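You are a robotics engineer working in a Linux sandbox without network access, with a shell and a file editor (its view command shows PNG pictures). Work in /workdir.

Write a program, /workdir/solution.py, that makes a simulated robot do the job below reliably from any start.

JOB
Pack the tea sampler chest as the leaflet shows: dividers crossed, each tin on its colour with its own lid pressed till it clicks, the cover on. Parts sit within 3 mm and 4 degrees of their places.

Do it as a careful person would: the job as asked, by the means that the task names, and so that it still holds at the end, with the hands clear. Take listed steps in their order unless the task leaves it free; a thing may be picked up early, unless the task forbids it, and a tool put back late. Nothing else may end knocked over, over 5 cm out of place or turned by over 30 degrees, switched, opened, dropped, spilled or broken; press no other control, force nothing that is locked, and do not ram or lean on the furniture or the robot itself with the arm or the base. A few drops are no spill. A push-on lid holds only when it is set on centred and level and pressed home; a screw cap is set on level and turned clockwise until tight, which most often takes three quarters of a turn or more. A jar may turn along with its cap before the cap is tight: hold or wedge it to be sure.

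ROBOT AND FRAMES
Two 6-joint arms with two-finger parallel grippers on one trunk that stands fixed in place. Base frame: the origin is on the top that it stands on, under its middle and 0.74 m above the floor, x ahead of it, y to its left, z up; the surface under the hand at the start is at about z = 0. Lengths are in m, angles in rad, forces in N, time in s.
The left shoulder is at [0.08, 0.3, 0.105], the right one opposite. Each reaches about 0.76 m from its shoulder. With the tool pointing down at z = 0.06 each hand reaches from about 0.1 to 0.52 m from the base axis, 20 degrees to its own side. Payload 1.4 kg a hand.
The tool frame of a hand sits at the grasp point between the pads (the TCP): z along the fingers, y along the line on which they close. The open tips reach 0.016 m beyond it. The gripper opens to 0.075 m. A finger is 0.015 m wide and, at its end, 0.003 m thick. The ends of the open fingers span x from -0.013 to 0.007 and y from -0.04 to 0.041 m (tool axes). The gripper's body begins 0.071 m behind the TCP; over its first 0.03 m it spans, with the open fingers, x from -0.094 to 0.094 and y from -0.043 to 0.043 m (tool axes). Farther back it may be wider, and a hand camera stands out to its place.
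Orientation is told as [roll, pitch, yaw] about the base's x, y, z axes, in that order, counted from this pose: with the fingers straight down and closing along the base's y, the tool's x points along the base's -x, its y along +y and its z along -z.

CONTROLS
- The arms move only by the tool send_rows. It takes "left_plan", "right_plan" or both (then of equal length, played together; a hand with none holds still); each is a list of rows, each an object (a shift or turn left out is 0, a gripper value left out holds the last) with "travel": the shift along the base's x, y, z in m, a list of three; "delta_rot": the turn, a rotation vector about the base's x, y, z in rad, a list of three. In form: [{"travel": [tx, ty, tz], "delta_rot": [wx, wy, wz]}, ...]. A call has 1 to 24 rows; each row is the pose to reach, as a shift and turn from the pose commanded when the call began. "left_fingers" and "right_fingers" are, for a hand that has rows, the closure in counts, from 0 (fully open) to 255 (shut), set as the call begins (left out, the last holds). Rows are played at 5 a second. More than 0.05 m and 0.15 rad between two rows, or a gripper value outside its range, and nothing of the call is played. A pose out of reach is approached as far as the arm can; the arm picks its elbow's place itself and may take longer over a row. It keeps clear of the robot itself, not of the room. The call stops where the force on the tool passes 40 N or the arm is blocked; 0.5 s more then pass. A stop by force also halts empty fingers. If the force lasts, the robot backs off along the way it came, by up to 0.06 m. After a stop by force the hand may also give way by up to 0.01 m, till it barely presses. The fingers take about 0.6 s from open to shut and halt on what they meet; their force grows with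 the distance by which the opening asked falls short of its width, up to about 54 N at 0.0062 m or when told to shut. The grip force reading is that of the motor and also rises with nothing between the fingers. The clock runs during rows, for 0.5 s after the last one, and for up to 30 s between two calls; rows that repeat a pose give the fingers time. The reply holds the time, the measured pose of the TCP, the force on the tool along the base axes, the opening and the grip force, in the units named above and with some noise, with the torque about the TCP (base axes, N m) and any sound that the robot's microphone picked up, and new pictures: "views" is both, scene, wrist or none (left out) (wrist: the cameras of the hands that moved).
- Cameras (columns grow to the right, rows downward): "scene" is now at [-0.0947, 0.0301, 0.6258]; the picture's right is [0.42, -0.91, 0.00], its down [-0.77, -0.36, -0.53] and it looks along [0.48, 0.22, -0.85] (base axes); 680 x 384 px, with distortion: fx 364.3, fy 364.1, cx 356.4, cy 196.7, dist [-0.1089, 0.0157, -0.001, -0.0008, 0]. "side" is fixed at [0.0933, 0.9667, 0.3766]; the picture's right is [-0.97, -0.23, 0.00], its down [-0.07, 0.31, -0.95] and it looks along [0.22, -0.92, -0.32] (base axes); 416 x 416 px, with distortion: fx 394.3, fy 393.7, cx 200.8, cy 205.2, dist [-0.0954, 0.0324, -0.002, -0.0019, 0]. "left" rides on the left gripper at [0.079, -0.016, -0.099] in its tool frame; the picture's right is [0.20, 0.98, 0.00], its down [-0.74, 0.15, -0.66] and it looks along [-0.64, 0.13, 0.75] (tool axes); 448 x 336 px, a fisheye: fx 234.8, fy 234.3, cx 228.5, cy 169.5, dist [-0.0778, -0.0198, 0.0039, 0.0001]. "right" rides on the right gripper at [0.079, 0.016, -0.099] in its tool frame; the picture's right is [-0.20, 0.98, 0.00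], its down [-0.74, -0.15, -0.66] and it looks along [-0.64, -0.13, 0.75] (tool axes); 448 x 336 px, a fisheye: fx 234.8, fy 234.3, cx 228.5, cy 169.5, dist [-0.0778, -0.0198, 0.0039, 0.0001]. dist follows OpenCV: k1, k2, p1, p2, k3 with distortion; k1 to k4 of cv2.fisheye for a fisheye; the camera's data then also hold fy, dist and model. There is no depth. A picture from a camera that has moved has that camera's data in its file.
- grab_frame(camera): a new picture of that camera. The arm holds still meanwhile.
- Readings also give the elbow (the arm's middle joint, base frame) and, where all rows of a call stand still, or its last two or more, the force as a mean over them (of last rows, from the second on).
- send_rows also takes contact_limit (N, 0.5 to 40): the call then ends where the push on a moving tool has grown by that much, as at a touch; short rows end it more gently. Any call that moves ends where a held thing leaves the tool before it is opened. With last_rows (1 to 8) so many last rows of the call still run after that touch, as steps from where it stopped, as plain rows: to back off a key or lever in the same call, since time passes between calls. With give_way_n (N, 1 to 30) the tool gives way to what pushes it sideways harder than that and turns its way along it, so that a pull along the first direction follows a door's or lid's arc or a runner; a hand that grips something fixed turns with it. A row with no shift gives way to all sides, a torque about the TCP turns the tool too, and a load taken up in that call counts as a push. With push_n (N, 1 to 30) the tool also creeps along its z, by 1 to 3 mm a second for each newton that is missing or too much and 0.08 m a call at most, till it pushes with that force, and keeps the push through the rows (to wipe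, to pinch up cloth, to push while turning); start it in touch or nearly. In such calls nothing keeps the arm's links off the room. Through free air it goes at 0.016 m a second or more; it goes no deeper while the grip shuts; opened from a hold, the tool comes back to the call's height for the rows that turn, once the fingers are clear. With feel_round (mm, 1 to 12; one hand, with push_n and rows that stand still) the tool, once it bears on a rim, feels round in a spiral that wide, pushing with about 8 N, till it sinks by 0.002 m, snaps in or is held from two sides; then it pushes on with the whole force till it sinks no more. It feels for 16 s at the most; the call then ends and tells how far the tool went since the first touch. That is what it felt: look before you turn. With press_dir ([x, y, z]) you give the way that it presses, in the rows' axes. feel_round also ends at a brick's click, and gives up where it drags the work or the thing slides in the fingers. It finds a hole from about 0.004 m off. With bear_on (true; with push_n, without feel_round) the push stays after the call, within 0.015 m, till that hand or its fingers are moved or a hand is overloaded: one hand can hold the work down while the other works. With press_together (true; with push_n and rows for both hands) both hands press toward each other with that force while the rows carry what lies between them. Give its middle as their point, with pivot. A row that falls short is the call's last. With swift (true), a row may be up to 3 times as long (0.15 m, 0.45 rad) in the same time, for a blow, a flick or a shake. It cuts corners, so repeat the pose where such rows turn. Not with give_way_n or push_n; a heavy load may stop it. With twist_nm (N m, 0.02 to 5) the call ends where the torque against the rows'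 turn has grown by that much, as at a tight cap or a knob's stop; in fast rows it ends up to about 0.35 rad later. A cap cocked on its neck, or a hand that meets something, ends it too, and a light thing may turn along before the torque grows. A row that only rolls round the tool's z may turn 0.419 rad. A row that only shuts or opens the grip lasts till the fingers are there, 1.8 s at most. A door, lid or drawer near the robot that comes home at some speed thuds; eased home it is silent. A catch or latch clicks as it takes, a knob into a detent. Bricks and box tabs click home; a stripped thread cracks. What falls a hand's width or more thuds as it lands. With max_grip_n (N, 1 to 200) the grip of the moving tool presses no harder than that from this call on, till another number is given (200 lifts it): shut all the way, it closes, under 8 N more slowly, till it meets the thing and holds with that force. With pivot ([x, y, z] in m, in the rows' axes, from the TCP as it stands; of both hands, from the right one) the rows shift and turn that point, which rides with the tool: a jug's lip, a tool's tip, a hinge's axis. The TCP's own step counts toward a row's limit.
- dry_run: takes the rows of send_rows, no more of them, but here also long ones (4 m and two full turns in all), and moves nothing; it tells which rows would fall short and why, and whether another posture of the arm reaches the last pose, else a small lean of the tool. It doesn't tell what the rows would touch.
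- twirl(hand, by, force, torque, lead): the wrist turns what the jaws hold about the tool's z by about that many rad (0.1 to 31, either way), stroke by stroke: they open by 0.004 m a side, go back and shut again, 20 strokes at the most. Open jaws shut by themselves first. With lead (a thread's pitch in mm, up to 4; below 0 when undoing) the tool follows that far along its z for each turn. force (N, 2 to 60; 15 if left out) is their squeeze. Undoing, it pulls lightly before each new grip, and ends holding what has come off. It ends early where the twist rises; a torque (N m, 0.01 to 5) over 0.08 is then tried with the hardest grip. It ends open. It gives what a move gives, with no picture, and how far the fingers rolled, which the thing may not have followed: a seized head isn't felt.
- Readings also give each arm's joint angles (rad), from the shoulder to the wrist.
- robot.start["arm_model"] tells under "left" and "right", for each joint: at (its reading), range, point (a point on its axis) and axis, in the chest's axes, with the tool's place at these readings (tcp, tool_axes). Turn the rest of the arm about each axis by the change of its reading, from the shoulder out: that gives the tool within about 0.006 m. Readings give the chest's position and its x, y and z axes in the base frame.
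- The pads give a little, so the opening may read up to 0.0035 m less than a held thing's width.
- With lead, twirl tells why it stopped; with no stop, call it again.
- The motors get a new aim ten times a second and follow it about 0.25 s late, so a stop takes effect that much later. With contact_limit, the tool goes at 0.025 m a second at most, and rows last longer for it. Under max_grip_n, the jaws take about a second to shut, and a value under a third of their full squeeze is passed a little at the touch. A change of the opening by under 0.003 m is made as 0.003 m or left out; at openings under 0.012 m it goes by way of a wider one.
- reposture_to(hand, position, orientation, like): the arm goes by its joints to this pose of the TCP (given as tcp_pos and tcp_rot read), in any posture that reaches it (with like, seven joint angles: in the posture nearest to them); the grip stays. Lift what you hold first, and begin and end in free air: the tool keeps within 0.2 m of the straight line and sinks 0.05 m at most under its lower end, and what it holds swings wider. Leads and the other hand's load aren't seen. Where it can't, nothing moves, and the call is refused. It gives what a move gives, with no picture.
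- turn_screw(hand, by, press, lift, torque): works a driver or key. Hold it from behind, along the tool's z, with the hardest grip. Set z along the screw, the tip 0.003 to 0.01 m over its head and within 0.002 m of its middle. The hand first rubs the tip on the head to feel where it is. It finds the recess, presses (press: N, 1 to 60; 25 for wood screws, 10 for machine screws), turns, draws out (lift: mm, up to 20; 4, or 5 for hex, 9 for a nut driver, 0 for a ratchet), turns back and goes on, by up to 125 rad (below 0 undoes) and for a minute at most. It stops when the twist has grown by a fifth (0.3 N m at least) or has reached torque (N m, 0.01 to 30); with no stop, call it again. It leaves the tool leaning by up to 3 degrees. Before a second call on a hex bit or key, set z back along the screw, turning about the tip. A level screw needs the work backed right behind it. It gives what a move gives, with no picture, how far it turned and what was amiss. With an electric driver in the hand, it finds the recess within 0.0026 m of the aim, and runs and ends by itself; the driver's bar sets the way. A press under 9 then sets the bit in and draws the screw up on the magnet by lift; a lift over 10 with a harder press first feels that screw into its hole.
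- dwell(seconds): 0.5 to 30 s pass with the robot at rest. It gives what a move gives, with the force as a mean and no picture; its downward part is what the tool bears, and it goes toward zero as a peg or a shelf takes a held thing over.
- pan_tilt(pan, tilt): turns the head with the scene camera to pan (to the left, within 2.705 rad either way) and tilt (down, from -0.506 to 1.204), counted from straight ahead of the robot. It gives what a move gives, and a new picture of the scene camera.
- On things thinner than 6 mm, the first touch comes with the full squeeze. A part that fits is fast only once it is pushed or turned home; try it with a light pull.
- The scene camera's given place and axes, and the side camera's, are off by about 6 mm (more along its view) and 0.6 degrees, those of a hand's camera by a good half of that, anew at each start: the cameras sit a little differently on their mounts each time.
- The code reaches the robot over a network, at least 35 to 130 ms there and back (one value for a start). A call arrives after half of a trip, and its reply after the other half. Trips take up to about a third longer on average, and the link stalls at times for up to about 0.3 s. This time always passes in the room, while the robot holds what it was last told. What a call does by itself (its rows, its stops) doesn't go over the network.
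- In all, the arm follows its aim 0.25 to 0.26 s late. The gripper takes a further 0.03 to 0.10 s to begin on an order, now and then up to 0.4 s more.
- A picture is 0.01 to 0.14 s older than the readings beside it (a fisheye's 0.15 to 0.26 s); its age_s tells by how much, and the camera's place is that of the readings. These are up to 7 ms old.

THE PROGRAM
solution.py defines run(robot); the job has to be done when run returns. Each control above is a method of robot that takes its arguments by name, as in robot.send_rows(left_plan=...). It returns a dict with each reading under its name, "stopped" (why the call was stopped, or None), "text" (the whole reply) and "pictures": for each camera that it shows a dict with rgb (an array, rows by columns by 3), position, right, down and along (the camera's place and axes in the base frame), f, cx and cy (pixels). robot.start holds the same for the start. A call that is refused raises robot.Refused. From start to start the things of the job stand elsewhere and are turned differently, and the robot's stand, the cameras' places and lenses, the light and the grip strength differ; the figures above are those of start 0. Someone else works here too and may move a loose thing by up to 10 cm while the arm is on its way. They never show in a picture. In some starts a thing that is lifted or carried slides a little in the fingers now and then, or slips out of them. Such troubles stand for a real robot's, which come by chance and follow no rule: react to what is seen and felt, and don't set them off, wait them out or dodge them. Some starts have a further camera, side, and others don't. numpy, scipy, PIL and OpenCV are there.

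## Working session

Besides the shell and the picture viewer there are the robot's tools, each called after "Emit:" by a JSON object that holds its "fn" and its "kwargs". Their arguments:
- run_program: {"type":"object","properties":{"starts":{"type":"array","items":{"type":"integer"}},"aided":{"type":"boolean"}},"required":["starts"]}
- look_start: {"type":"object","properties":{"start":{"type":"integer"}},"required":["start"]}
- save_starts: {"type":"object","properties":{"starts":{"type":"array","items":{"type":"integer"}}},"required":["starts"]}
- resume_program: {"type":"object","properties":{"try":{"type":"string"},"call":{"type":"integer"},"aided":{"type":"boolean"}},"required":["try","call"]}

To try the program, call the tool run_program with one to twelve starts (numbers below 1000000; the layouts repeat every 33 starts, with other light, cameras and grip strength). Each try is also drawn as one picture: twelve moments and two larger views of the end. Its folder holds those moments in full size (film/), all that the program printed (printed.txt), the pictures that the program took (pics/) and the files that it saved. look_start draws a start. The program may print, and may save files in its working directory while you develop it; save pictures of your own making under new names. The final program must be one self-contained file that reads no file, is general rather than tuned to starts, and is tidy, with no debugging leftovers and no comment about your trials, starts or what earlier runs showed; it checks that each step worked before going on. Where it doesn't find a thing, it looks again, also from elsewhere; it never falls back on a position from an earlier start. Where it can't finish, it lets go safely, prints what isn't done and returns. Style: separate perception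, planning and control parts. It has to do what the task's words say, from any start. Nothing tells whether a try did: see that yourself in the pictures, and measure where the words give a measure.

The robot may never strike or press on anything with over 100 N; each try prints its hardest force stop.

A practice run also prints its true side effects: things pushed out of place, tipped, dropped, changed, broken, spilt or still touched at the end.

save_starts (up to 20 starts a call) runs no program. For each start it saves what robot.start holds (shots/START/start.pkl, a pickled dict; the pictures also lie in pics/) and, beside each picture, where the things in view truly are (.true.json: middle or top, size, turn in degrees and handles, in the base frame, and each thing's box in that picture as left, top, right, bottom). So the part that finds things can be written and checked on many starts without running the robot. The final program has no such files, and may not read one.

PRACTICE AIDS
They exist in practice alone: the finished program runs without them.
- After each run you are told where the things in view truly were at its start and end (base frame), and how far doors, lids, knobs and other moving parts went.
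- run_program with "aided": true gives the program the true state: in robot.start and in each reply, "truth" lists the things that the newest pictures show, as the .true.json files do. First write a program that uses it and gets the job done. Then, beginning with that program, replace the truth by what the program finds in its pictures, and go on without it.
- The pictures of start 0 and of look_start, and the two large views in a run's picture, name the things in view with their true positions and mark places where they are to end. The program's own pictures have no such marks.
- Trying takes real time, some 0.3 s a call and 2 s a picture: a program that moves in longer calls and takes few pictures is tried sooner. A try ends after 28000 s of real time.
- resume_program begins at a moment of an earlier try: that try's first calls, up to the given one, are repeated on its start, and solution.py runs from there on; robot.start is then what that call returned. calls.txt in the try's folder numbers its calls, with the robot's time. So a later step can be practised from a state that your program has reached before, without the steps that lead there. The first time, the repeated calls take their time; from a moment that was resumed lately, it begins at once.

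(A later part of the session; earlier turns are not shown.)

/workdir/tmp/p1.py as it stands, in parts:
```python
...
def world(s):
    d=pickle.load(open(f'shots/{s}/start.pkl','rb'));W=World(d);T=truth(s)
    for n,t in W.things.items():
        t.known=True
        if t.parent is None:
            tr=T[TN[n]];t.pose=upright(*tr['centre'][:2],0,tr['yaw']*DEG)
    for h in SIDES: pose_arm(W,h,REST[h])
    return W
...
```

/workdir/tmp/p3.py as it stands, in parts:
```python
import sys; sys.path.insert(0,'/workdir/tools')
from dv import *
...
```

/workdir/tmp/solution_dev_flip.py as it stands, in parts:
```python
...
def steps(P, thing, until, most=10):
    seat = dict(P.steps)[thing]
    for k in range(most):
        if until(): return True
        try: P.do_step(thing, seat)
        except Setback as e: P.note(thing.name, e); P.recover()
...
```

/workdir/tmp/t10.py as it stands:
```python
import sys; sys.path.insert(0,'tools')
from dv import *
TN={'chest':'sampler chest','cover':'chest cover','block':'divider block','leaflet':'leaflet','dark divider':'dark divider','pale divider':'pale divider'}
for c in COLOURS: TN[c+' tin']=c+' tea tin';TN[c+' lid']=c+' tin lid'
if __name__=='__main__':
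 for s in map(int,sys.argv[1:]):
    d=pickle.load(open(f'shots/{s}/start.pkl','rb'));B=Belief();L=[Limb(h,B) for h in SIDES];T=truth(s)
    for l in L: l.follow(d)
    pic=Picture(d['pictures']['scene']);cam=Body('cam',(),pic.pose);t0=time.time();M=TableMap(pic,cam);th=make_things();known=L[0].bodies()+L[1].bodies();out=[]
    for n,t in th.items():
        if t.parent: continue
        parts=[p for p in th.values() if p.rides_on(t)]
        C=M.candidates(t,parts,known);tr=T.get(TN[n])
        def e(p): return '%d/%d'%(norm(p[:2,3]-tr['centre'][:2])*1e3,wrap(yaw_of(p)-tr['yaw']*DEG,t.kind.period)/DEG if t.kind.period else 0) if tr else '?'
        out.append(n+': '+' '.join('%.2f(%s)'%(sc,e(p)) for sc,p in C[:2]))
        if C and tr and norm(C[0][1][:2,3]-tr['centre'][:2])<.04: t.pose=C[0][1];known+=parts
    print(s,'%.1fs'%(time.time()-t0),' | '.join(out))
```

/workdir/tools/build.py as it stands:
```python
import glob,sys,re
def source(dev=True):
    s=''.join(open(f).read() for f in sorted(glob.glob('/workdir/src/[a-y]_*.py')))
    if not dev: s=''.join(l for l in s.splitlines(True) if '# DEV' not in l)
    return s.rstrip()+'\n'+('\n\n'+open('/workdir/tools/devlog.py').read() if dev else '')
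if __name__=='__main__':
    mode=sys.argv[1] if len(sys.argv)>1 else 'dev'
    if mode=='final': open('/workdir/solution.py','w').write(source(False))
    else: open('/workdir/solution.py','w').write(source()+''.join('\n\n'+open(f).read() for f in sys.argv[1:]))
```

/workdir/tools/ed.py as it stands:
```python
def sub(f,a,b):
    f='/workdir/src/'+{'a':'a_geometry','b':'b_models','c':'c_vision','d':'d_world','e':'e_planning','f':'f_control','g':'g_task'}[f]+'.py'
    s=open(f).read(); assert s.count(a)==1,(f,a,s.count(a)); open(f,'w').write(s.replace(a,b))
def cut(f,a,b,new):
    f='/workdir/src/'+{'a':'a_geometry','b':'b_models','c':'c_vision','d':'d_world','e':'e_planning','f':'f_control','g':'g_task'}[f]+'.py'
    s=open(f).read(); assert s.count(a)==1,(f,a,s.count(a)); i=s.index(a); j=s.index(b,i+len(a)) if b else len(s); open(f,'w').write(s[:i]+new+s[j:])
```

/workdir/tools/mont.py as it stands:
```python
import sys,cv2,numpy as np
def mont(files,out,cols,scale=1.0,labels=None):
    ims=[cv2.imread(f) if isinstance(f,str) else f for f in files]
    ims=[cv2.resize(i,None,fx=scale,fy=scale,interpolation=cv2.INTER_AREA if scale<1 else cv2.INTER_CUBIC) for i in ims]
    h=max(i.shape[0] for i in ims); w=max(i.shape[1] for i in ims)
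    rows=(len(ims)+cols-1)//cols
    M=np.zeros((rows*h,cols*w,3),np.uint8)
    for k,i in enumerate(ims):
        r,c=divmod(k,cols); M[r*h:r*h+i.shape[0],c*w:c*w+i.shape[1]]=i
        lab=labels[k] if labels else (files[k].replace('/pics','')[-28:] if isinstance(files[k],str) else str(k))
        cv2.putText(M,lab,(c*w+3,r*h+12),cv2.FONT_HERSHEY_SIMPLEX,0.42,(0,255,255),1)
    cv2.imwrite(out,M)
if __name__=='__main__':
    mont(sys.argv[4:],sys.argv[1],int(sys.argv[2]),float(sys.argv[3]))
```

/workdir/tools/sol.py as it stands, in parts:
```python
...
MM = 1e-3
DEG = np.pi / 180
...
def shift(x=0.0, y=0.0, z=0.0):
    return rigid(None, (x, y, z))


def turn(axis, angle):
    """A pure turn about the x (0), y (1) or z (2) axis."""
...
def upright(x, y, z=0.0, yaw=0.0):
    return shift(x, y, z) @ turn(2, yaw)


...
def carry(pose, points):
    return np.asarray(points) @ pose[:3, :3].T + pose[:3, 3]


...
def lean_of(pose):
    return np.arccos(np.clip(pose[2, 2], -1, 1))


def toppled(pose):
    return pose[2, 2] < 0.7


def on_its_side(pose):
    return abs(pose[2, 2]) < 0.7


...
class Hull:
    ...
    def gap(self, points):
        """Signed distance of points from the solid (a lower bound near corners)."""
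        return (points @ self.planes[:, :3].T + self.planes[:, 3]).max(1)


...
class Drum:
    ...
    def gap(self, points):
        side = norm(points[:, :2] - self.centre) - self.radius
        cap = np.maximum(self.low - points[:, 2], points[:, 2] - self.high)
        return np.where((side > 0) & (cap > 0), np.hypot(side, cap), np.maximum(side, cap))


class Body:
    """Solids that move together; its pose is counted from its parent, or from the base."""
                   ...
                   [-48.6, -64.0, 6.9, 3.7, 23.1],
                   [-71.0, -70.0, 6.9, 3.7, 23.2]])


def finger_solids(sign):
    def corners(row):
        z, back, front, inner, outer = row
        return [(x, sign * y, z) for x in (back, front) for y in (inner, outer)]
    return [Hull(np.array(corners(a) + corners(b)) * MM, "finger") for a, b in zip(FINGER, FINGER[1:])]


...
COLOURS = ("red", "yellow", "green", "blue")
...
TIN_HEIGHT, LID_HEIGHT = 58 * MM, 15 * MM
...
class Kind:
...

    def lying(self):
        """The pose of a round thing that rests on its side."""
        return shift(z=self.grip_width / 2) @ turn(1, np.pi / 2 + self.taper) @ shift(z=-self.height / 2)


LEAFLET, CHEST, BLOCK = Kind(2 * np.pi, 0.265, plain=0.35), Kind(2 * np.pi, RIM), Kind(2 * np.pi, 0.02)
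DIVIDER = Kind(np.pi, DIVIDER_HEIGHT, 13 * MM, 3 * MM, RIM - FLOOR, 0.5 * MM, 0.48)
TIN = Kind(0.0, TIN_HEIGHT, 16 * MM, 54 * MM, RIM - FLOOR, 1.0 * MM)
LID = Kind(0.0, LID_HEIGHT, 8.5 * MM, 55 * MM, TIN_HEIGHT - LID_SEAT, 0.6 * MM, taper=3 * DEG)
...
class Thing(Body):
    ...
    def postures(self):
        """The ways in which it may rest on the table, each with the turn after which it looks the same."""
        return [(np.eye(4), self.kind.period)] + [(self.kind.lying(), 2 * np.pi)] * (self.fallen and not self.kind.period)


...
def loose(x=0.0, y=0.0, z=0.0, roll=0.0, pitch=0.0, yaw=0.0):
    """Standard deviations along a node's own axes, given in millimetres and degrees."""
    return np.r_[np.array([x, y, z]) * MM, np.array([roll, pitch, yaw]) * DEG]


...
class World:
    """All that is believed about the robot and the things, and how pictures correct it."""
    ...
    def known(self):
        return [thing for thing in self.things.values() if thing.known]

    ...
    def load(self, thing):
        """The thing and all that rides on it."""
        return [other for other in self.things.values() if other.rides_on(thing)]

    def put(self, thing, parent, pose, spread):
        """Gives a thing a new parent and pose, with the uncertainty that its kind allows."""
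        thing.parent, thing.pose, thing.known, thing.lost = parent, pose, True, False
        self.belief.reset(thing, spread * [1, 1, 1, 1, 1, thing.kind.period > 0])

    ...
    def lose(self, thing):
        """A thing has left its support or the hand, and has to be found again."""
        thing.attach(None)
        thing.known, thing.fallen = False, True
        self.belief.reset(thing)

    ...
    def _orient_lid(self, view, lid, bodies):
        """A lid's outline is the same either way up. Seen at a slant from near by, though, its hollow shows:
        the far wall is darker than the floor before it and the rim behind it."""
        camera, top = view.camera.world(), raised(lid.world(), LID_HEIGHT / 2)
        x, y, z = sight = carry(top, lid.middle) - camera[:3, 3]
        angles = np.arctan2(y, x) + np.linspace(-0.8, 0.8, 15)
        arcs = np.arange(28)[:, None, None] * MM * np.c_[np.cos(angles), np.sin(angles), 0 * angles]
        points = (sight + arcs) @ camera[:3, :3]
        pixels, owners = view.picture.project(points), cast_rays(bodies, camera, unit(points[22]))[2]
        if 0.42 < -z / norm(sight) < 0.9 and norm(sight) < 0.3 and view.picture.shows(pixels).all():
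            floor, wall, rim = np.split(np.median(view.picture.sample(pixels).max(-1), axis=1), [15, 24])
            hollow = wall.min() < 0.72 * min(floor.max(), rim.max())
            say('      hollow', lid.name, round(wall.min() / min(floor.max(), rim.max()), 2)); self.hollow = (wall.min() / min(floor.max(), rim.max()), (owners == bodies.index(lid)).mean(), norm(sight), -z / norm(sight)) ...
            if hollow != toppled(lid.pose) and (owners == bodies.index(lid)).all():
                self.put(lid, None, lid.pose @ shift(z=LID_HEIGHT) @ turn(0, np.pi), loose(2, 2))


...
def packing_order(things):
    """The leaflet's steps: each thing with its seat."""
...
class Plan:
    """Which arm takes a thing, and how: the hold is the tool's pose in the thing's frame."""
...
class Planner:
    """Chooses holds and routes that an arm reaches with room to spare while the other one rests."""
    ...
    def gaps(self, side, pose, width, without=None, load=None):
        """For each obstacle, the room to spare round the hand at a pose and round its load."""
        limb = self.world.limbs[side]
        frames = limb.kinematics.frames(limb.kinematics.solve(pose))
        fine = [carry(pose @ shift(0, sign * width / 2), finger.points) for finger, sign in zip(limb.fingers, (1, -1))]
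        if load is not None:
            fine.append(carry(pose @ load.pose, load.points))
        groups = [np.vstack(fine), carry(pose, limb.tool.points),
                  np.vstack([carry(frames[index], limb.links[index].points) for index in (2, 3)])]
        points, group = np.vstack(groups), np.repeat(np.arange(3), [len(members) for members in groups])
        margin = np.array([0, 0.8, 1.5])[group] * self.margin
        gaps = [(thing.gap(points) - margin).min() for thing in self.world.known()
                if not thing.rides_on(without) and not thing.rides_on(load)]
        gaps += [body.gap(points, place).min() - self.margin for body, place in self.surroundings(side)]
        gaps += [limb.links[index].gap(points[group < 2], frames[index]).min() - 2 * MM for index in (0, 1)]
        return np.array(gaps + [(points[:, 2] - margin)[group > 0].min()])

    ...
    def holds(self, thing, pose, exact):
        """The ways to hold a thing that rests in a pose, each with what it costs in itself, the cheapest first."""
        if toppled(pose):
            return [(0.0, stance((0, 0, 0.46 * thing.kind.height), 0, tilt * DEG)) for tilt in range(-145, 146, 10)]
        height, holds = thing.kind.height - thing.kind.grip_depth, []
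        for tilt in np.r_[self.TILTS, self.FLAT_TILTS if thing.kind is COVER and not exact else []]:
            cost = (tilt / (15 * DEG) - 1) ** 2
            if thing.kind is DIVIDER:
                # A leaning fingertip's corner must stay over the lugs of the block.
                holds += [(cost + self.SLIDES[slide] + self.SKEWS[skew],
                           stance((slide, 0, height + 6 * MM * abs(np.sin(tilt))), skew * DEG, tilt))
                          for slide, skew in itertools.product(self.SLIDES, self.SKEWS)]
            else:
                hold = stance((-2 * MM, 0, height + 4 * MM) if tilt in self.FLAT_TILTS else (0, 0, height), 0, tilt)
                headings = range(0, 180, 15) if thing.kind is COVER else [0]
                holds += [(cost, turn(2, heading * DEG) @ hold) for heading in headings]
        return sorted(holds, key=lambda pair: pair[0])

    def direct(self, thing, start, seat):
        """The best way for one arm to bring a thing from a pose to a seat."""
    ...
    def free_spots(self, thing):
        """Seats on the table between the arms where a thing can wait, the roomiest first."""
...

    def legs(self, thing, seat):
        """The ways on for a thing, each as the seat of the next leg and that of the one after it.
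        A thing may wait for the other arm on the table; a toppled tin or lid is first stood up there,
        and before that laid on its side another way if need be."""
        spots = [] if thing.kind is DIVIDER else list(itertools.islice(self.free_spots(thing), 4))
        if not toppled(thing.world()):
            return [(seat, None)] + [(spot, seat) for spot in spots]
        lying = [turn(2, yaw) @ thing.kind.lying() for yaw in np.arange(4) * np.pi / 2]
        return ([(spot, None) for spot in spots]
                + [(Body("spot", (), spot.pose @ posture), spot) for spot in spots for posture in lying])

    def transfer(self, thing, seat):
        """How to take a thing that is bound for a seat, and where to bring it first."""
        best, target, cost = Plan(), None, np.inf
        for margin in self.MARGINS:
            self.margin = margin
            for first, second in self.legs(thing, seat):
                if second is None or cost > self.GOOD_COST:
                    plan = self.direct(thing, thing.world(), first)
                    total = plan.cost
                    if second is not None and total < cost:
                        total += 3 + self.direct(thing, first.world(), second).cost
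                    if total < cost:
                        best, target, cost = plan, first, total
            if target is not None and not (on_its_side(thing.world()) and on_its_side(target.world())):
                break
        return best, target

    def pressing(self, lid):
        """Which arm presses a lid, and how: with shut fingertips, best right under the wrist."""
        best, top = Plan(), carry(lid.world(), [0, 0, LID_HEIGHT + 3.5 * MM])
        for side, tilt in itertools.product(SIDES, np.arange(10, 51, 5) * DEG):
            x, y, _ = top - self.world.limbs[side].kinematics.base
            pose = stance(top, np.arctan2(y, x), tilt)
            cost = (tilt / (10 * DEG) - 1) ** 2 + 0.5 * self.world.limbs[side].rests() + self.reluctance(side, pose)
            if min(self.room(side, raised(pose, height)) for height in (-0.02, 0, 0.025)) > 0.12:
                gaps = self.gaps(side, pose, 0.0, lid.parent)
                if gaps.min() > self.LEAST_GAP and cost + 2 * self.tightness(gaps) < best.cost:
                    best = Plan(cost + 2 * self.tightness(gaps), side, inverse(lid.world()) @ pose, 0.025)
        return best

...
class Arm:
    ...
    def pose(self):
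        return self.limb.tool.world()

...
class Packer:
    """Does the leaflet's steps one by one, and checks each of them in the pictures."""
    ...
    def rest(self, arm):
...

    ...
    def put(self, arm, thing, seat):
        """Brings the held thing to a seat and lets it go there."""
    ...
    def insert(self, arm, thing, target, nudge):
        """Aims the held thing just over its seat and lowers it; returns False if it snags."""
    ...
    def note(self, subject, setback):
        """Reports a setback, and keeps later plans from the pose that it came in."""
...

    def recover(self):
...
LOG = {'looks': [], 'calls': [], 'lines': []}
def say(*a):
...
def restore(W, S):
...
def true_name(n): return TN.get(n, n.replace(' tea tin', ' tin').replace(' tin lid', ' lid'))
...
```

```bash
cd /workdir && cp -r src tmp/src_ctx12_start && cat > tmp/e7.py <<'EOF'
import sys; sys.path.insert(0,'/workdir/tools')
from ed import *
sub('b','''def finger_solids(sign):''','''# The edge of the hand that meets the table first when the fingers lean on their backs.
HEEL = np.array([(-90, y, -48) for y in range(-40, 41, 10)]) * MM


def finger_solids(sign):''')
sub('b','''                   [-71.0, -70.0, 6.9, 3.7, 23.2]])


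# The edge''','''                   [-71.0, -70.0, 6.9, 3.7, 23.2]])
# The edge''')
sub('e','carry(pose, limb.tool.points),','carry(pose, np.vstack([limb.tool.points, HEEL])),')
sub('b','''        return [(np.eye(4), self.kind.period)] + [(self.kind.lying(), 2 * np.pi)] * (self.fallen and not self.kind.period)
''','''        may_lie = self.kind is TIN and self.fallen or self.kind is LID and on_its_side(self.pose)
        return [(np.eye(4), self.kind.period)] + [(self.kind.lying(), 2 * np.pi)] * bool(may_lie)
''')
EOF
python3 tmp/e7.py && cat > tmp/p4.py <<'EOF'
import sys; sys.path[:0]=['tools','tmp']
from p1 import *
rng=np.random.default_rng(int(sys.argv[1]))
for s in map(int,sys.argv[1:]):
    W=world(s);P=Planner(W);steps=packing_order(W.things);k=6+rng.integers(4)
    for t,seat in steps[:k]: t.parent,t.pose=seat.parent,seat.pose
    lid,seat=steps[k];a,b=lid.world()[:2,3],seat.world()[:2,3]
    while True:
        xy=a+(b-a)*rng.random()**2+rng.normal(0,.03,2)
        lid.pose=upright(*xy)@shift(z=LID_HEIGHT)@turn(0,np.pi)
        pts=carry(lid.pose,lid.points)
        if min(o.gap(pts).min() for o in W.known()+[W.mast] if o is not lid)>.002: break
    out=[];t0=time.time()
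    for leg in range(5):
        plan,target=P.transfer(lid,seat)
        if plan.side is None: out.append('NONE');break
        low=lid.world()@plan.hold
        out.append('%s%d/%.0f m%d>%d'%(plan.side[0].upper(),round(np.arcsin(-low[2,0])/DEG),plan.cost,P.margin/MM,round(lean_of(target.world())/DEG)))
        if target is seat: break
        lid.pose=target.world()
    print(s,lid.name,xy,'%.0fs'%(time.time()-t0),' '.join(out),flush=True)
EOF
(timeout 560 python3 tmp/p4.py $(seq 0 15) > tmp/pa.txt 2>&1 &) ; timeout 560 python3 tmp/p4.py $(seq 16 32) > tmp/pb.txt 2>&1; sleep 5; cat tmp/pa.txt tmp/pb.txt
```

```text
0 blue lid [ 0.24 -0.12] 55s R-35/3 m2>93 L55/7 m2>0 L20/1 m10>0
1 green lid [ 0.36 -0.09] 59s R-35/4 m2>93 L55/7 m2>0 L20/1 m10>0
2 yellow lid [ 0.28 -0.11] 67s L-35/3 m2>93 R55/8 m2>0 L20/1 m10>0
3 blue lid [ 0.26 -0.32] 64s R-35/3 m2>93 L55/8 m2>0 R20/1 m10>0
4 red lid [0.13 0.12] 68s L-35/4 m2>93 R55/7 m2>0 L20/1 m10>0
5 green lid [ 0.21 -0.16] 64s L-35/4 m2>93 R55/7 m2>0 R20/1 m10>0
6 yellow lid [0.13 0.01] 67s L-35/6 m2>93 R55/8 m2>0 L10/1 m10>0
7 green lid [0.28 0.01] 59s R-35/4 m2>93 L55/7 m2>0 L10/1 m10>0
16 green lid [ 0.19 -0.24] 39s NONE
17 green lid [ 0.21 -0.21] 62s L-35/7 m2>93 R55/8 m2>0 R20/1 m10>0
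18 blue lid [ 0.32 -0.01] 72s L-35/8 m2>93 R55/8 m2>0 L20/1 m10>0
19 yellow lid [ 0.23 -0.07] 66s L-35/3 m2>93 R55/8 m2>0 L20/1 m10>0
20 blue lid [0.33 0.01] 57s R-35/3 m2>93 L55/7 m2>0 L20/2 m10>0
21 green lid [0.2  0.05] 69s L-35/5 m2>93 R55/7 m2>0 L20/1 m10>0
22 yellow lid [0.17 0.01] 42s NONE
23 blue lid [ 0.47 -0.14] 25s NONE
24 red lid [0.43 0.23] 57s L-35/3 m2>93 R55/7 m2>0 L20/1 m10>0
25 green lid [ 0.13 -0.1 ] 44s NONE
```

```bash
cd /workdir && cat > tmp/e8.py <<'EOF'
import sys; sys.path.insert(0,'/workdir/tools')
from ed import *
sub('b','''    def lying(self):
        """The pose of a round thing that rests on its side."""
        return shift(z=self.grip_width / 2) @ turn(1, np.pi / 2 + self.taper) @ shift(z=-self.height / 2)
''','''    def lying(self):
        """The pose of a round thing that rests on its side."""
        return shift(z=self.grip_width / 2) @ turn(1, np.pi / 2 + self.taper) @ shift(z=-self.height / 2)

    def overturned(self):
        return shift(z=self.height) @ turn(0, np.pi)
''')
sub('d','lid.pose @ shift(z=LID_HEIGHT) @ turn(0, np.pi)','lid.pose @ LID.overturned()')
sub('e','range(-145, 146, 10)','range(-175, 180, 10)')
cut('e','    def legs(self, thing, seat):','    def transfer','''    def legs(self, thing, seat):
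        """The ways on for a thing, each as the seat of the next leg and that of the one after it.
        A thing may wait for the other arm on the table. A toppled tin or lid is stood up there by quarter
        turns, and before that moved as it lies to where there is room for the next one."""
        spots = [] if thing.kind is DIVIDER else list(itertools.islice(self.free_spots(thing), 4))
        if not toppled(thing.world()):
            return [(seat, None)] + [(spot, seat) for spot in spots]
        lying = [(Body("spot", (), spot.pose @ turn(2, yaw) @ thing.kind.lying()), spot)
                 for spot in spots for yaw in np.arange(4) * np.pi / 2]
        if on_its_side(thing.world()):
            return [(spot, None) for spot in spots] + lying
        return lying + [(Body("spot", (), spot.pose @ thing.kind.overturned()), side) for side, spot in lying]

''')
sub('e','''            if target is not None and not (on_its_side(thing.world()) and on_its_side(target.world())):
                break
''','''            if target is not None and lean_of(target.world()) < max(0.1, lean_of(thing.world()) - 1):
                break
''')
EOF
python3 tmp/e8.py; (timeout 560 python3 tmp/p4.py 16 17 18 19 20 21 22 > tmp/pa.txt 2>&1 &) ; timeout 560 python3 tmp/p4.py 23 24 25 26 27 28 > tmp/pb.txt 2>&1; sleep 5; cat tmp/pa.txt tmp/pb.txt
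```

```text
16 green lid [ 0.19 -0.24] 456s R5/0 m2>180 R15/0 m2>180 R15/0 m2>180 R15/0 m2>180 R15/0 m2>180
17 green lid [ 0.21 -0.21] 72s R5/0 m2>180 L15/0 m2>180 L15/0 m2>180 L15/0 m2>180 L15/0 m2>180
23 red lid [0.45 0.03] 142s R25/0 m2>180 R5/0 m2>180 R5/0 m2>180 R5/0 m2>180 R5/0 m2>180
24 green lid [0.13 0.07] 77s L15/0 m2>180 L15/0 m2>180 L15/0 m2>180 L15/0 m2>180 L15/0 m2>180
25 red lid [ 0.44 -0.08] 125s R15/0 m2>180 R15/0 m2>180 R15/0 m2>180 R15/0 m2>180 R15/0 m2>180
```

```bash
cd /workdir && cat > tmp/e9.py <<'EOF'
import sys; sys.path.insert(0,'/workdir/tools')
from ed import *
cut('e','    def legs(self, thing, seat):','    def pressing','''    def legs(self, thing, seat):
        """The ways on for a thing, then those of last resort, each as the seat of the next leg and that of
        the one after it. A thing may wait for the other arm on the table. A toppled tin or lid is stood up
        there by quarter turns, and before that moved as it lies if there is no room for the next one."""
        spots = [] if thing.kind is DIVIDER else list(itertools.islice(self.free_spots(thing), 4))
        if not toppled(thing.world()):
            return [(seat, None)] + [(spot, seat) for spot in spots], []
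        lying = [(Body("spot", (), spot.pose @ turn(2, yaw) @ thing.kind.lying()), spot)
                 for spot in spots for yaw in np.arange(4) * np.pi / 2]
        if on_its_side(thing.world()):
            return [(spot, None) for spot in spots] + lying, []
        return lying, [(Body("spot", (), spot.pose @ thing.kind.overturned()), onward) for onward, spot in lying]

    def transfer(self, thing, seat):
        """How to take a thing that is bound for a seat, and where to bring it first."""
        best, target, cost = Plan(), None, np.inf
        for legs, margin in itertools.product(self.legs(thing, seat), self.MARGINS):
            self.margin = margin
            for first, second in legs:
                if second is None or cost > self.GOOD_COST:
                    plan = self.direct(thing, thing.world(), first)
                    total = plan.cost
                    if second is not None and total < cost:
                        total += 3 + self.direct(thing, first.world(), second).cost
                    if total < cost:
                        best, target, cost = plan, first, total
            if target is not None:
                break
        return best, target

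''')
EOF
python3 tmp/e9.py; (timeout 570 python3 tmp/p4.py 16 17 18 19 20 21 22 > tmp/pa.txt 2>&1 &) ; timeout 570 python3 tmp/p4.py 23 24 25 26 27 28 > tmp/pb.txt 2>&1; sleep 3; cat tmp/pa.txt tmp/pb.txt
```

```text
16 green lid [ 0.19 -0.24] 515s R5/0 m5>180 R15/0 m5>180 R15/0 m5>180 R15/0 m5>180 R15/0 m5>180
23 red lid [0.45 0.03] 71s R45/3 m2>93 L55/7 m2>0 L20/1 m10>0
24 green lid [0.13 0.07] 72s L-35/3 m2>93 R55/8 m2>0 L10/1 m10>0
25 red lid [ 0.44 -0.08] 99s R-35/5 m2>93 L55/12 m2>0 L10/1 m10>0
26 yellow lid [ 0.22 -0.36] 67s R-35/3 m2>93 L55/12 m2>0 R20/1 m10>0
```

```bash
cd /workdir && cat > tools/flip2.py <<'EOF'
def true_tilt(robot, name):
    tr = robot.grab_frame(camera='scene').get('truth'); tr = tr if isinstance(tr, list) else tr['things']
    return next((t.get('tilt') for t in tr if true_name(t['name']) == name), None)
_do_step = Packer.do_step
def do_step(P, thing, seat):
    W = P.world; pick = COLOURS[int(abs(P.robot.start['left_tcp_pos'][0]) * 1e4) % 4] + ' lid'
    if thing.name == pick and not hasattr(P, 'flipped'):
        P.flipped = True; lid = thing; n = len(LOG['calls'])
        W.put(lid, None, lid.pose @ LID.overturned(), loose(2, 2))
        for k in range(6):
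            if lid.known and not lid.lost and not toppled(lid.pose): break
            try: _do_step(P, lid, seat)
            except Setback as e: P.note('pretend ' + thing.name, e); P.recover()
        for a in P.arms.values(): P.rest(a)
        tilt = true_tilt(P.robot, lid.name); print('FLIP', pick, 'legs', k, 'tilt', tilt); say('RESULT', pick, k, tilt)
        W.lose(lid); lid.pose = upright(*lid.pose[:2, 3]); P.planner.failures = []
        return
    _do_step(P, thing, seat)
Packer.do_step = do_step
EOF
python3 tools/build.py tools/flip2.py
```

```text
(no output)
```

Emit:
{"fn": "run_program", "kwargs": {"starts": [1,5,9,12,20,27], "aided": true}}

```text
start 1: the program ran to its end; ended at 856 s after 504 calls; force stops 0; side effects: none; picture: runs/053_start1/film.png
truly, at the start (base frame, m): sampler chest middle [0.398, 0.083, 0.021], turned -92.0 degrees; dark divider middle [0.198, 0.288, 0.025], turned -70.0 degrees; pale divider middle [0.247, 0.306, 0.025], turned -70.0 degrees; red tea tin middle [0.222, 0.169, 0.029], turned -162.0 degrees; yellow tea tin middle [0.267, -0.217, 0.029], turned 11.0 degrees; green tea tin middle [0.172, -0.029, 0.029], turned -14.0 degrees; blue tea tin middle [0.098, -0.171, 0.029], turned 172.0 degrees; chest cover middle [0.383, 0.311, 0.035], turned -101.0 degrees; red tin lid middle [0.37, -0.112, 0.008], turned -28.0 degrees; yellow tin lid middle [0.357, -0.346, 0.008], turned -55.0 degrees; green tin lid middle [0.402, -0.252, 0.008], turned -137.0 degrees; blue tin lid middle [0.523, -0.133, 0.008], turned -132.0 degrees; divider block middle [0.223, 0.297, 0.01], turned -70.0 degrees; leaflet middle [0.63, 0.161, 0.133], turned -85.0 degrees
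truly, at the end (base frame, m): sampler chest middle [0.398, 0.083, 0.021], turned -92.0 degrees; dark divider middle [0.398, 0.082, 0.025], turned -92.0 degrees; pale divider middle [0.398, 0.083, 0.025], turned -2.0 degrees; red tea tin middle [0.429, 0.115, 0.037], turned -134.0 degrees; yellow tea tin middle [0.427, 0.048, 0.037], turned 54.0 degrees; green tea tin middle [0.368, 0.117, 0.037], turned 45.0 degrees; blue tea tin middle [0.366, 0.051, 0.037], turned -175.0 degrees; chest cover middle [0.397, 0.084, 0.065], turned -92.0 degrees; red tin lid middle [0.429, 0.115, 0.063], turned -14.0 degrees; yellow tin lid middle [0.427, 0.048, 0.063], turned 3.0 degrees; green tin lid middle [0.368, 0.117, 0.063], turned -108.0 degrees; blue tin lid middle [0.366, 0.051, 0.063], turned 170.0 degrees; divider block middle [0.217, 0.295, 0.01], turned -70.0 degrees
The blue tin: the left arm cannot get down to it.
The blue tin: the left arm cannot get down to it.
FLIP blue lid legs 2 tilt 180
tins off r 0.9 y 1.3 g 0.5 b 0.4
calls 503 looks 166 cpu 181 t 855.8

start 5: the program ran to its end; ended at 1024 s after 633 calls; force stops 0; side effects: none; picture: runs/053_start5/film.png
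truly, at the start (base frame, m): sampler chest middle [0.308, 0.068, 0.021], turned -78.0 degrees; dark divider middle [0.21, 0.237, 0.025], turned -60.0 degrees; pale divider middle [0.255, 0.263, 0.025], turned -60.0 degrees; red tea tin middle [0.301, -0.081, 0.029], turned 43.0 degrees; yellow tea tin middle [0.472, 0.085, 0.029], turned 47.0 degrees; green tea tin middle [0.324, -0.199, 0.029], turned 112.0 degrees; blue tea tin middle [0.095, -0.125, 0.029], turned 88.0 degrees; chest cover middle [0.405, 0.308, 0.035], turned 102.0 degrees; red tin lid middle [0.406, -0.156, 0.008], turned -82.0 degrees; yellow tin lid middle [0.168, 0.073, 0.008], turned 157.0 degrees; green tin lid middle [0.234, -0.178, 0.008], turned 99.0 degrees; blue tin lid middle [0.191, -0.349, 0.008], turned 164.0 degrees; divider block middle [0.232, 0.25, 0.01], turned -60.0 degrees; leaflet middle [0.629, 0.044, 0.133], turned -88.0 degrees
truly, at the end (base frame, m): sampler chest middle [0.309, 0.068, 0.021], turned -78.0 degrees; dark divider middle [0.309, 0.068, 0.025], turned -79.0 degrees; pale divider middle [0.309, 0.068, 0.025], turned 12.0 degrees; red tea tin middle [0.332, 0.106, 0.037], turned 56.0 degrees; yellow tea tin middle [0.347, 0.041, 0.037], turned 14.0 degrees; green tea tin middle [0.272, 0.094, 0.037], turned 124.0 degrees; blue tea tin middle [0.285, 0.029, 0.037], turned 85.0 degrees; chest cover middle [0.308, 0.068, 0.065], turned 101.0 degrees; red tin lid middle [0.332, 0.106, 0.063], turned -55.0 degrees; yellow tin lid middle [0.347, 0.041, 0.063], turned 29.0 degrees; green tin lid middle [0.272, 0.094, 0.063], turned 108.0 degrees; blue tin lid middle [0.285, 0.029, 0.063], turned -154.0 degrees; divider block middle [0.229, 0.249, 0.01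], turned -60.0 degrees
FLIP yellow lid legs 2 tilt None
The yellow lid: it does not go in.
The yellow lid: stopped in row 6 (left hand): the held thing left the tool; the commanded pose is now the measured one.
tins off r 0.5 y 1.8 g 0.4 b 0.9
calls 632 looks 232 cpu 296 t 1023.7

start 9: the program ran to its end; ended at 1101 s after 607 calls; force stops 0; side effects: none; picture: runs/053_start9/film.png
truly, at the start (base frame, m): sampler chest middle [0.221, 0.033, 0.021], turned 164.0 degrees; dark divider middle [0.214, 0.253, 0.025], turned -114.0 degrees; pale divider middle [0.262, 0.231, 0.025], turned -114.0 degrees; red tea tin middle [0.197, -0.136, 0.029], turned 55.0 degrees; yellow tea tin middle [0.439, -0.109, 0.029], turned -59.0 degrees; green tea tin middle [0.231, -0.371, 0.029], turned -25.0 degrees; blue tea tin middle [0.399, 0.084, 0.029], turned 133.0 degrees; chest cover middle [0.388, 0.242, 0.035], turned 88.0 degrees; red tin lid middle [0.304, -0.175, 0.008], turned 56.0 degrees; yellow tin lid middle [0.569, -0.169, 0.008], turned -131.0 degrees; green tin lid middle [0.173, -0.274, 0.008], turned -86.0 degrees; blue tin lid middle [0.474, -0.22, 0.008], turned -24.0 degrees; divider block middle [0.238, 0.242, 0.01], turned -114.0 degrees; leaflet middle [0.627, 0.145, 0.133], turned -87.0 degrees
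truly, at the end (base frame, m): sampler chest middle [0.222, 0.033, 0.021], turned 164.0 degrees; dark divider middle [0.221, 0.033, 0.025], turned 164.0 degrees; pale divider middle [0.222, 0.034, 0.025], turned -106.0 degrees; red tea tin middle [0.243, -0.006, 0.037], turned 69.0 degrees; yellow tea tin middle [0.181, 0.011, 0.037], turned 45.0 degrees; green tea tin middle [0.261, 0.053, 0.037], turned 79.0 degrees; blue tea tin middle [0.198, 0.072, 0.037], turned 103.0 degrees; chest cover middle [0.221, 0.033, 0.065], turned -17.0 degrees; red tin lid middle [0.243, -0.006, 0.063], turned -84.0 degrees; yellow tin lid middle [0.181, 0.011, 0.063], turned -26.0 degrees; green tin lid middle [0.261, 0.053, 0.063], turned -27.0 degrees; blue tin lid middle [0.198, 0.072, 0.063], turned -7.0 degrees; divider block middle [0.236, 0.244, 0.01], turned -115.0 degrees
FLIP red lid legs 5 tilt 180
The red lid: stopped in row 7 (right hand): the held thing left the tool; the commanded pose is now the measured one.
tins off r 2.0 y 1.8 g 1.1 b 1.1
calls 606 looks 189 cpu 359 t 1100.8

start 12: the program ran to its end; ended at 923 s after 511 calls; force stops 0; side effects: none; picture: runs/053_start12/film.png
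truly, at the start (base frame, m): sampler chest middle [0.198, 0.055, 0.021], turned 120.0 degrees; dark divider middle [0.218, 0.256, 0.025], turned -107.0 degrees; pale divider middle [0.268, 0.241, 0.025], turned -107.0 degrees; red tea tin middle [0.459, -0.036, 0.029], turned 70.0 degrees; yellow tea tin middle [0.386, 0.137, 0.029], turned -90.0 degrees; green tea tin middle [0.462, -0.158, 0.029], turned -21.0 degrees; blue tea tin middle [0.358, -0.049, 0.029], turned 34.0 degrees; chest cover middle [0.417, 0.279, 0.035], turned -85.0 degrees; red tin lid middle [0.249, -0.339, 0.008], turned 175.0 degrees; yellow tin lid middle [0.442, -0.334, 0.008], turned -68.0 degrees; green tin lid middle [0.238, -0.219, 0.008], turned 39.0 degrees; blue tin lid middle [0.226, -0.106, 0.008], turned 52.0 degrees; divider block middle [0.243, 0.249, 0.01], turned -107.0 degrees; leaflet middle [0.628, 0.154, 0.133], turned -93.0 degrees
truly, at the end (base frame, m): sampler chest middle [0.198, 0.055, 0.021], turned 120.0 degrees; dark divider middle [0.198, 0.055, 0.025], turned 119.0 degrees; pale divider middle [0.198, 0.055, 0.025], turned 30.0 degrees; red tea tin middle [0.188, 0.011, 0.037], turned 84.0 degrees; yellow tea tin middle [0.156, 0.067, 0.037], turned -121.0 degrees; green tea tin middle [0.24, 0.041, 0.037], turned 8.0 degrees; blue tea tin middle [0.207, 0.098, 0.037], turned 64.0 degrees; chest cover middle [0.198, 0.055, 0.065], turned -60.0 degrees; red tin lid middle [0.188, 0.011, 0.063], turned -68.0 degrees; yellow tin lid middle [0.156, 0.067, 0.063], turned 7.0 degrees; green tin lid middle [0.24, 0.041, 0.063], turned -75.0 degrees; blue tin lid middle [0.207, 0.098, 0.063], turned 82.0 degrees; divider block middle [0.239, 0.25, 0.01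], turned -106.0 degrees
FLIP green lid legs 5 tilt 180
tins off r 0.4 y 1.4 g 1.4 b 1.5
calls 510 looks 174 cpu 325 t 923.1

start 20: the program ran to its end; ended at 1179 s after 562 calls; force stops 0; side effects: none; picture: runs/053_start20/film.png
truly, at the start (base frame, m): sampler chest middle [0.517, -0.004, 0.021], turned -156.0 degrees; dark divider middle [0.722, 0.171, 0.025], turned -175.0 degrees; pale divider middle [0.726, 0.119, 0.025], turned -175.0 degrees; red tea tin middle [0.116, -0.032, 0.029], turned 168.0 degrees; yellow tea tin middle [0.273, -0.276, 0.029], turned -27.0 degrees; green tea tin middle [0.317, 0.031, 0.029], turned 164.0 degrees; blue tea tin middle [0.354, 0.281, 0.029], turned -76.0 degrees; chest cover middle [0.768, -0.101, 0.035], turned -158.0 degrees; red tin lid middle [0.345, -0.058, 0.008], turned 16.0 degrees; yellow tin lid middle [0.216, -0.035, 0.008], turned -33.0 degrees; green tin lid middle [0.289, -0.171, 0.008], turned -51.0 degrees; blue tin lid middle [0.224, 0.086, 0.008], turned -2.0 degrees; leaflet middle [0.588, -0.346, 0.133], turned 179.0 degrees; divider block middle [0.724, 0.145, 0.01], turned -175.0 degrees
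truly, at the end (base frame, m): sampler chest middle [0.517, -0.004, 0.021], turned -156.0 degrees; dark divider middle [0.517, -0.004, 0.025], turned -156.0 degrees; pale divider middle [0.517, -0.004, 0.025], turned 114.0 degrees; red tea tin middle [0.559, -0.018, 0.037], turned 118.0 degrees; yellow tea tin middle [0.499, -0.045, 0.037], turned 13.0 degrees; green tea tin middle [0.533, 0.038, 0.037], turned 173.0 degrees; blue tea tin middle [0.474, 0.011, 0.037], turned -97.0 degrees; chest cover middle [0.768, -0.101, 0.035], turned -158.0 degrees; red tin lid middle [0.559, -0.018, 0.063], turned 41.0 degrees; yellow tin lid middle [0.499, -0.045, 0.063], turned -25.0 degrees; green tin lid middle [0.533, 0.038, 0.063], turned 34.0 degrees; blue tin lid middle [0.252, -0.067, 0.008], turned -87.0 degrees; leaflet middle [0.588, -0.346, 0.133], turned 179.0 degrees
The green lid: stopped in row 10 (left hand): the held thing left the tool; the commanded pose is now the measured one.
FLIP blue lid legs 5 tilt 180
Not done: the blue lid.
Not done: the cover.
tins off r 0.9 y 0.7 g 1.5 b 235.8
calls 561 looks 183 cpu 558 t 1178.5

start 27: the program ran to its end; ended at 1278 s after 644 calls; force stops 0; side effects: none; picture: runs/053_start27/film.png
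truly, at the start (base frame, m): sampler chest middle [0.226, 0.155, 0.021], turned -179.0 degrees; dark divider middle [0.181, 0.319, 0.025], turned -62.0 degrees; pale divider middle [0.227, 0.344, 0.025], turned -62.0 degrees; red tea tin middle [0.269, -0.068, 0.029], turned 71.0 degrees; yellow tea tin middle [0.155, -0.038, 0.029], turned 59.0 degrees; green tea tin middle [0.411, 0.097, 0.029], turned 179.0 degrees; blue tea tin middle [0.225, -0.15, 0.029], turned 179.0 degrees; chest cover middle [0.388, 0.333, 0.035], turned -98.0 degrees; red tin lid middle [0.361, -0.104, 0.008], turned -99.0 degrees; yellow tin lid middle [0.329, -0.186, 0.008], turned 95.0 degrees; green tin lid middle [0.47, -0.22, 0.008], turned -178.0 degrees; blue tin lid middle [0.264, -0.273, 0.008], turned -89.0 degrees; divider block middle [0.204, 0.332, 0.01], turned -62.0 degrees; leaflet middle [0.612, 0.049, 0.133], turned -82.0 degrees
truly, at the end (base frame, m): 
The blue tin: the left arm cannot get down to it.
FLIP green lid legs 2 tilt None
Not done: the green lid.
Not done: the blue lid.
Not done: the cover.
calls 643 looks 250 cpu 813 t 1278.0
```

```bash
cd /workdir && for s in 1 5 9 12 20 27; do echo "== $s"; grep -E "^\[[0-9/]+\] (SETBACK|RESULT|(red|yellow|green|blue) lid )|hollow" runs/053_start$s/notes.txt | cut -c1-130 | awk '!/hollow/{if(h)print "      h:" h; h=""; print} /hollow/{h=h" "$NF}'; done
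```

```text
== 1
[155/57] SETBACK The blue tin the left arm cannot get down to it
[159/59] SETBACK The blue tin the left arm cannot get down to it
[193/70] red lid left 20 1.9 seat [0.  0.  6.5] 0 0
[243/82] yellow lid right 20 1.5 seat [0.  0.  6.5] 0 0
[289/94] green lid right 30 1.9 seat [0.  0.  6.5] 0 0
[337/106] blue lid right 145 3.8 spot [-0.  -0.   6.9] 180 93
[369/117] RESULT blue lid 2 180
[372/118] blue lid left 20 1.2 seat [0.  0.  6.5] 0 0
      h: 0.62
[376/120] blue lid right 145 3.7 spot [0.  0.  6.9] 180 93
[405/130] blue lid left 35 7.1 spot [0.  0.  6.9] 93 0
[432/140] blue lid left 20 1.0 seat [0.  0.  6.5] 0 0
== 5
[193/69] red lid right 20 0.5 seat [0.  0.  6.5] 0 0
[239/82] yellow lid left 145 5.5 spot [0.  0.  6.9] 180 93
[273/93] RESULT yellow lid 2 None
[276/94] yellow lid left 10 1.0 seat [ 0.  -0.   6.5] 0 0
      h: 0.76 0.77 0.8
[395/150] SETBACK The yellow lid it does not go in
      h: 0.86
[408/155] yellow lid right 20 0.9 seat [0.  0.  6.5] 0 0
      h: 0.71
[414/157] yellow lid right 145 4.4 spot [0.  0.  6.9] 180 93
[438/167] yellow lid left 35 5.9 spot [0.  0.  6.9] 93 0
[451/171] SETBACK The yellow lid stopped in row 6 (left hand): the held thing left the tool; the commanded pose is now the measure
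[457/172] yellow lid left 35 11.2 spot [0.  0.  6.9] 93 0
[482/182] yellow lid right 20 0.9 seat [0.  0.  6.5] 0 0
      h: 1.03 1.03 1.03
[525/194] green lid right 10 0.8 seat [0.  0.  6.5] 0 0
[563/206] blue lid right 0 2.9 seat [0.  0.  6.5] 0 0
== 9
[228/70] red lid right 135 2.6 spot [0.  0.  6.9] 180 93
[261/81] red lid left 125 1.8 spot [0.  0.  6.9] 93 93
[275/85] red lid left 125 1.9 spot [0.  0.  6.9] 93 93
[290/89] RESULT red lid 5 180
[293/90] red lid right 20 0.9 seat [0.  0.  6.5] 0 0
      h: 0.57
[296/92] red lid right 135 2.2 spot [0.  0.  6.9] 180 93
      h: 0.61
[308/96] SETBACK The red lid stopped in row 7 (right hand): the held thing left the tool; the commanded pose is now the measured o
[312/97] red lid left 30 2.1 seat [0.  0.  6.5] 0 0
      h: 0.6
[316/99] red lid left 145 4.5 spot [0.  0.  6.9] 180 93
[325/102] red lid right 20 0.9 seat [0.  0.  6.5] 0 0
      h: 0.6
[331/104] red lid right 145 3.8 spot [0.  0.  6.9] 180 93
[355/114] red lid left 35 8.2 spot [0.  0.  6.9] 93 0
[382/124] red lid left 20 0.8 seat [0.  0.  6.5] 0 0
      h: 1.05 0.97 0.92
[427/136] yellow lid right 30 2.6 seat [0.  0.  6.5] 0 0
[484/149] green lid right 10 1.3 seat [ 0.  -0.   6.5] 0 0
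[524/161] blue lid right 20 0.9 seat [0.  0.  6.5] 0 0
== 12
[195/69] red lid right 20 0.8 seat [0.  0.  6.5] 0 0
[238/82] yellow lid right 20 0.6 seat [0.  0.  6.5] 0 0
[280/94] green lid left 135 3.6 spot [0.  0.  6.9] 180 93
[317/105] green lid right 65 0.8 spot [0.  0.  6.9] 93 93
[327/109] green lid right 65 0.8 spot [0.  0.  6.9] 93 93
[338/113] RESULT green lid 5 180
[341/114] green lid left 10 1.0 seat [ 0.  -0.   6.5] 0 0
      h: 0.55
[345/116] green lid left 135 3.7 spot [0.  0.  6.9] 180 93
      h: 0.48
[369/126] green lid right 35 5.1 spot [0.  0.  6.9] 91 0
[398/136] green lid right 10 0.6 seat [-0.   0.   6.5] 0 0
      h: 0.99 0.93 0.9
[437/148] blue lid right 10 0.5 seat [-0.  -0.   6.5] 0 0
== 20
[213/70] red lid left 40 3.7 seat [0.  0.  6.5] 0 0
[255/82] yellow lid right 20 1.6 seat [-0.   0.   6.5] 0 0
[302/96] green lid left 30 1.9 seat [0.  0.  6.5] 0 0
[315/100] SETBACK The green lid stopped in row 10 (left hand): the held thing left the tool; the commanded pose is now the measure
[321/101] green lid left 30 3.6 seat [0.  0.  6.5] 0 0
      h: 0.96 0.82
[360/113] blue lid left 145 2.9 spot [ 0.  -0.   6.9] 180 93
[391/124] blue lid right 105 0.7 spot [0.  0.  6.9] 93 93
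[397/127] blue lid right 105 0.7 spot [0.  0.  6.9] 93 93
[404/130] RESULT blue lid 5 180
[407/131] blue lid left 30 2.1 seat [0.  0.  6.5] 0 0
      h: 0.57
[411/133] blue lid right 145 3.3 spot [0.  0.  6.9] 180 93
[471/154] blue lid left 30 1.9 seat [0.  0.  6.5] 0 0
      h: 0.49
[477/156] blue lid left 145 3.0 spot [ 0.  -0.   6.9] 180 93
[506/167] blue lid left 115 1.1 spot [0.  0.  6.9] 93 93
[520/171] blue lid left 115 1.1 spot [0.  0.  6.9] 93 93
[530/174] blue lid left 115 1.1 spot [0.  0.  6.9] 93 93
[540/177] blue lid left 115 1.1 spot [0.  0.  6.9] 93 93
[550/180] blue lid left 115 1.1 spot [0.  0.  6.9] 93 93
== 27
[157/61] SETBACK The blue tin the left arm cannot get down to it
[188/72] red lid right 20 0.7 seat [0.  0.  6.5] 0 0
[234/84] yellow lid right 20 1.1 seat [0.  0.  6.5] 0 0
[277/97] green lid right 165 0.0 spot [ 0.  -0.   6.9] 180 180
[300/107] green lid left 135 3.3 spot [0.  0.  6.9] 180 93
[330/117] RESULT green lid 2 None
[333/118] green lid left 10 1.0 seat [ 0.  -0.   6.5] 0 0
      h: 0.69
[337/120] green lid left 165 0.0 spot [0.  0.  6.9] 180 180
      h: 0.68 0.62 0.67 0.63
[360/130] green lid left 175 0.0 spot [0.  0.  6.9] 180 180
      h: 0.62 0.61 0.63 0.67
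[383/140] green lid left 175 0.0 spot [0.  0.  6.9] 180 180
      h: 0.65 0.67 0.63 0.69
[407/150] green lid left 175 0.0 spot [0.  0.  6.9] 180 180
      h: 0.67 0.67 0.59 0.63
[430/160] green lid left 175 0.0 spot [0.  0.  6.9] 180 180
      h: 0.63 0.6 0.64 0.6
[454/170] green lid left 175 0.0 spot [0.  0.  6.9] 180 180
      h: 0.71 0.65 0.64 0.6
[477/180] green lid left 175 0.0 spot [0.  0.  6.9] 180 180
      h: 0.67 0.63 0.64 0.68
[500/190] green lid left 175 0.0 spot [0.  0.  6.9] 180 180
      h: 0.62 0.59 0.62 0.67
[525/200] green lid left 175 0.0 spot [0.  0.  6.9] 180 180
      h: 0.72 0.61 0.61 0.65
[548/210] green lid left 175 0.0 spot [0.  0.  6.9] 180 180
      h: 0.63 0.63 0.66 0.63
[571/220] green lid left 175 0.0 spot [0.  0.  6.9] 180 180
      h: 0.68 0.65 0.66 0.62
[594/230] green lid left 175 0.0 spot [0.  0.  6.9] 180 180
      h: 0.66 0.63 0.64 0.65
[617/240] green lid left 175 0.0 spot [0.  0.  6.9] 180 180
```

```bash
cd /workdir && cat > tmp/p2.py <<'EOF'
import sys; sys.path.insert(0,'/workdir/tools')
from dv import *
L=pickle.load(open('/workdir/runs/053_start20/log.pkl','rb')); W=World(L['start']); restore(W,L['looks'][170][4]); P=Planner(W); t=W.things['blue lid']
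print(t.world())
for m in P.MARGINS:
    P.margin=m
    for a,b in P.legs(t,None)[0]:
        if b is None: p=P.direct(t,t.world(),a); print(m,'direct',a.pose[:2,3],p.cost,p.side)
        else:
            p=P.direct(t,a.world(),b)
            if p.side: print(m,'second',a.pose[:3,3],a.pose[:3,2],p.cost,p.side,180-lean_of(p.hold)/DEG)
EOF
python3 tmp/p2.py; sed -n '/^\[506\/167\]/,/^\[540\/177\]/p' runs/053_start20/notes.txt | grep -v home | cut -c1-200
```

```text
[[-0.05  0.1   0.99  0.24]
 [ 0.01  0.99 -0.1  -0.06]
 [-1.    0.   -0.05  0.03]
 [ 0.    0.    0.    1.  ]]
0.01 direct [ 0.28 -0.  ] inf None
0.01 direct [0.24 0.04] inf None
0.01 direct [ 0.24 -0.04] inf None
0.01 direct [0.32 0.04] inf None
0.005 direct [ 0.28 -0.  ] inf None
0.005 direct [0.24 0.04] inf None
0.005 direct [ 0.24 -0.04] inf None
0.005 direct [0.32 0.04] inf None
0.002 direct [ 0.28 -0.  ] inf None
0.002 direct [0.24 0.04] inf None
0.002 direct [ 0.24 -0.04] inf None
0.002 direct [0.32 0.04] inf None
0.002 second [ 0.29 -0.    0.03] [-0.98  0.17 -0.05] 6.805884839967234 left 35.0
0.002 second [0.28 0.01 0.03] [-0.17 -0.98 -0.05] 7.042600956939993 right 35.0
0.002 second [ 0.28 -0.01  0.03] [ 0.17  0.98 -0.05] 7.934880927228663 left 35.0
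0.002 second [0.25 0.04 0.03] [-0.98  0.17 -0.05] 6.999577778246435 left 35.0
0.002 second [0.24 0.05 0.03] [-0.17 -0.98 -0.05] 6.715195896206767 right 35.0
0.002 second [0.24 0.03 0.03] [ 0.17  0.98 -0.05] 7.977718811592037 left 35.0
0.002 second [ 0.25 -0.04  0.03] [-0.98  0.17 -0.05] 7.3217583075546475 left 35.0
0.002 second [ 0.24 -0.03  0.03] [-0.17 -0.98 -0.05] 7.0246537922578165 right 35.0
0.002 second [ 0.24 -0.05  0.03] [ 0.17  0.98 -0.05] 7.5886356158927475 left 35.0
0.002 second [0.33 0.04 0.03] [-0.98  0.17 -0.05] 6.306867016608103 left 35.0
0.002 second [0.32 0.05 0.03] [-0.17 -0.98 -0.05] 7.1138465346380455 right 35.0
0.002 second [0.32 0.03 0.03] [ 0.17  0.98 -0.05] 8.187270520054097 left 35.0
[506/167]       look scene lea=131/150 che=290/325 cov=599/686 blo=141/172 bt=72/80 bl!15/77 yl=64/73 gl=67/75 rl=56/67
[506/167]       truth bl [-13.   28.3  19.5] yaw 0 tilt 93/180
[506/167]   survey []
[506/167] blue lid left 115 1.1 spot [0.  0.  6.9] 93 93
[510/168]       look scene lea=86/107 che=32/38 cov=134/156 blo=24/36 bl=52/63
[510/169]       look left che=157/167 cov=326/503 bl!33/92 bt=53/69 yl=48/75 gl=29/36 rl=43/61
[510/169]       truth bl [-8.9  3.4 19.3] yaw 0 tilt 93/180
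[513/170]       look left che=122/151 bl!15/91 cov=189/314 bt=40/56 yl!30/57 gl!6/22 rl!15/38
[513/170]       truth bl [-8.9  3.2 19.3] yaw 0 tilt 93/180
[520/171]       look scene lea=132/153 che=285/319 cov=601/686 blo=143/172 bt=71/80 bl=84/95 yl=66/75 gl=67/75 rl=53/68
[520/171]       truth bl [-8.7  3.6 19.3] yaw 0 tilt 93/180
[520/171]   survey []
[520/171] blue lid left 115 1.1 spot [0.  0.  6.9] 93 93
[524/172]       look scene lea=94/110 che=29/34 cov=157/190 blo=31/45 bl=52/66
[524/173]       look left che=160/168 cov=332/502 bl!30/92 bt=56/74 blo!0/18 yl=46/75 gl=25/36 rl=39/62
[524/173]       truth bl [-8.8  3.4 19.2] yaw 0 tilt 93/180
[530/174]       look scene lea=132/151 che=286/319 cov=606/686 blo=139/172 bt=71/80 bl=77/95 yl=67/74 gl=64/75 rl=55/68
[530/174]       truth bl [-8.6  3.6 19.2] yaw 0 tilt 93/180
[530/174]   survey []
[530/174] blue lid left 115 1.1 spot [0.  0.  6.9] 93 93
[534/175]       look scene lea=84/106 che=29/33 cov=173/197 blo=32/47 bl=56/71
[534/176]       look left che=158/165 cov=331/502 bl!29/92 bt=56/67 yl=47/75 gl=24/35 rl=43/61
[534/176]       truth bl [-8.6  3.5 19.2] yaw 0 tilt 93/180
[540/177]       look scene lea=133/152 che=285/320 cov=618/686 blo=139/172 bt=71/80 bl=80/95 yl=68/75 gl=65/75 rl=55/68
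```

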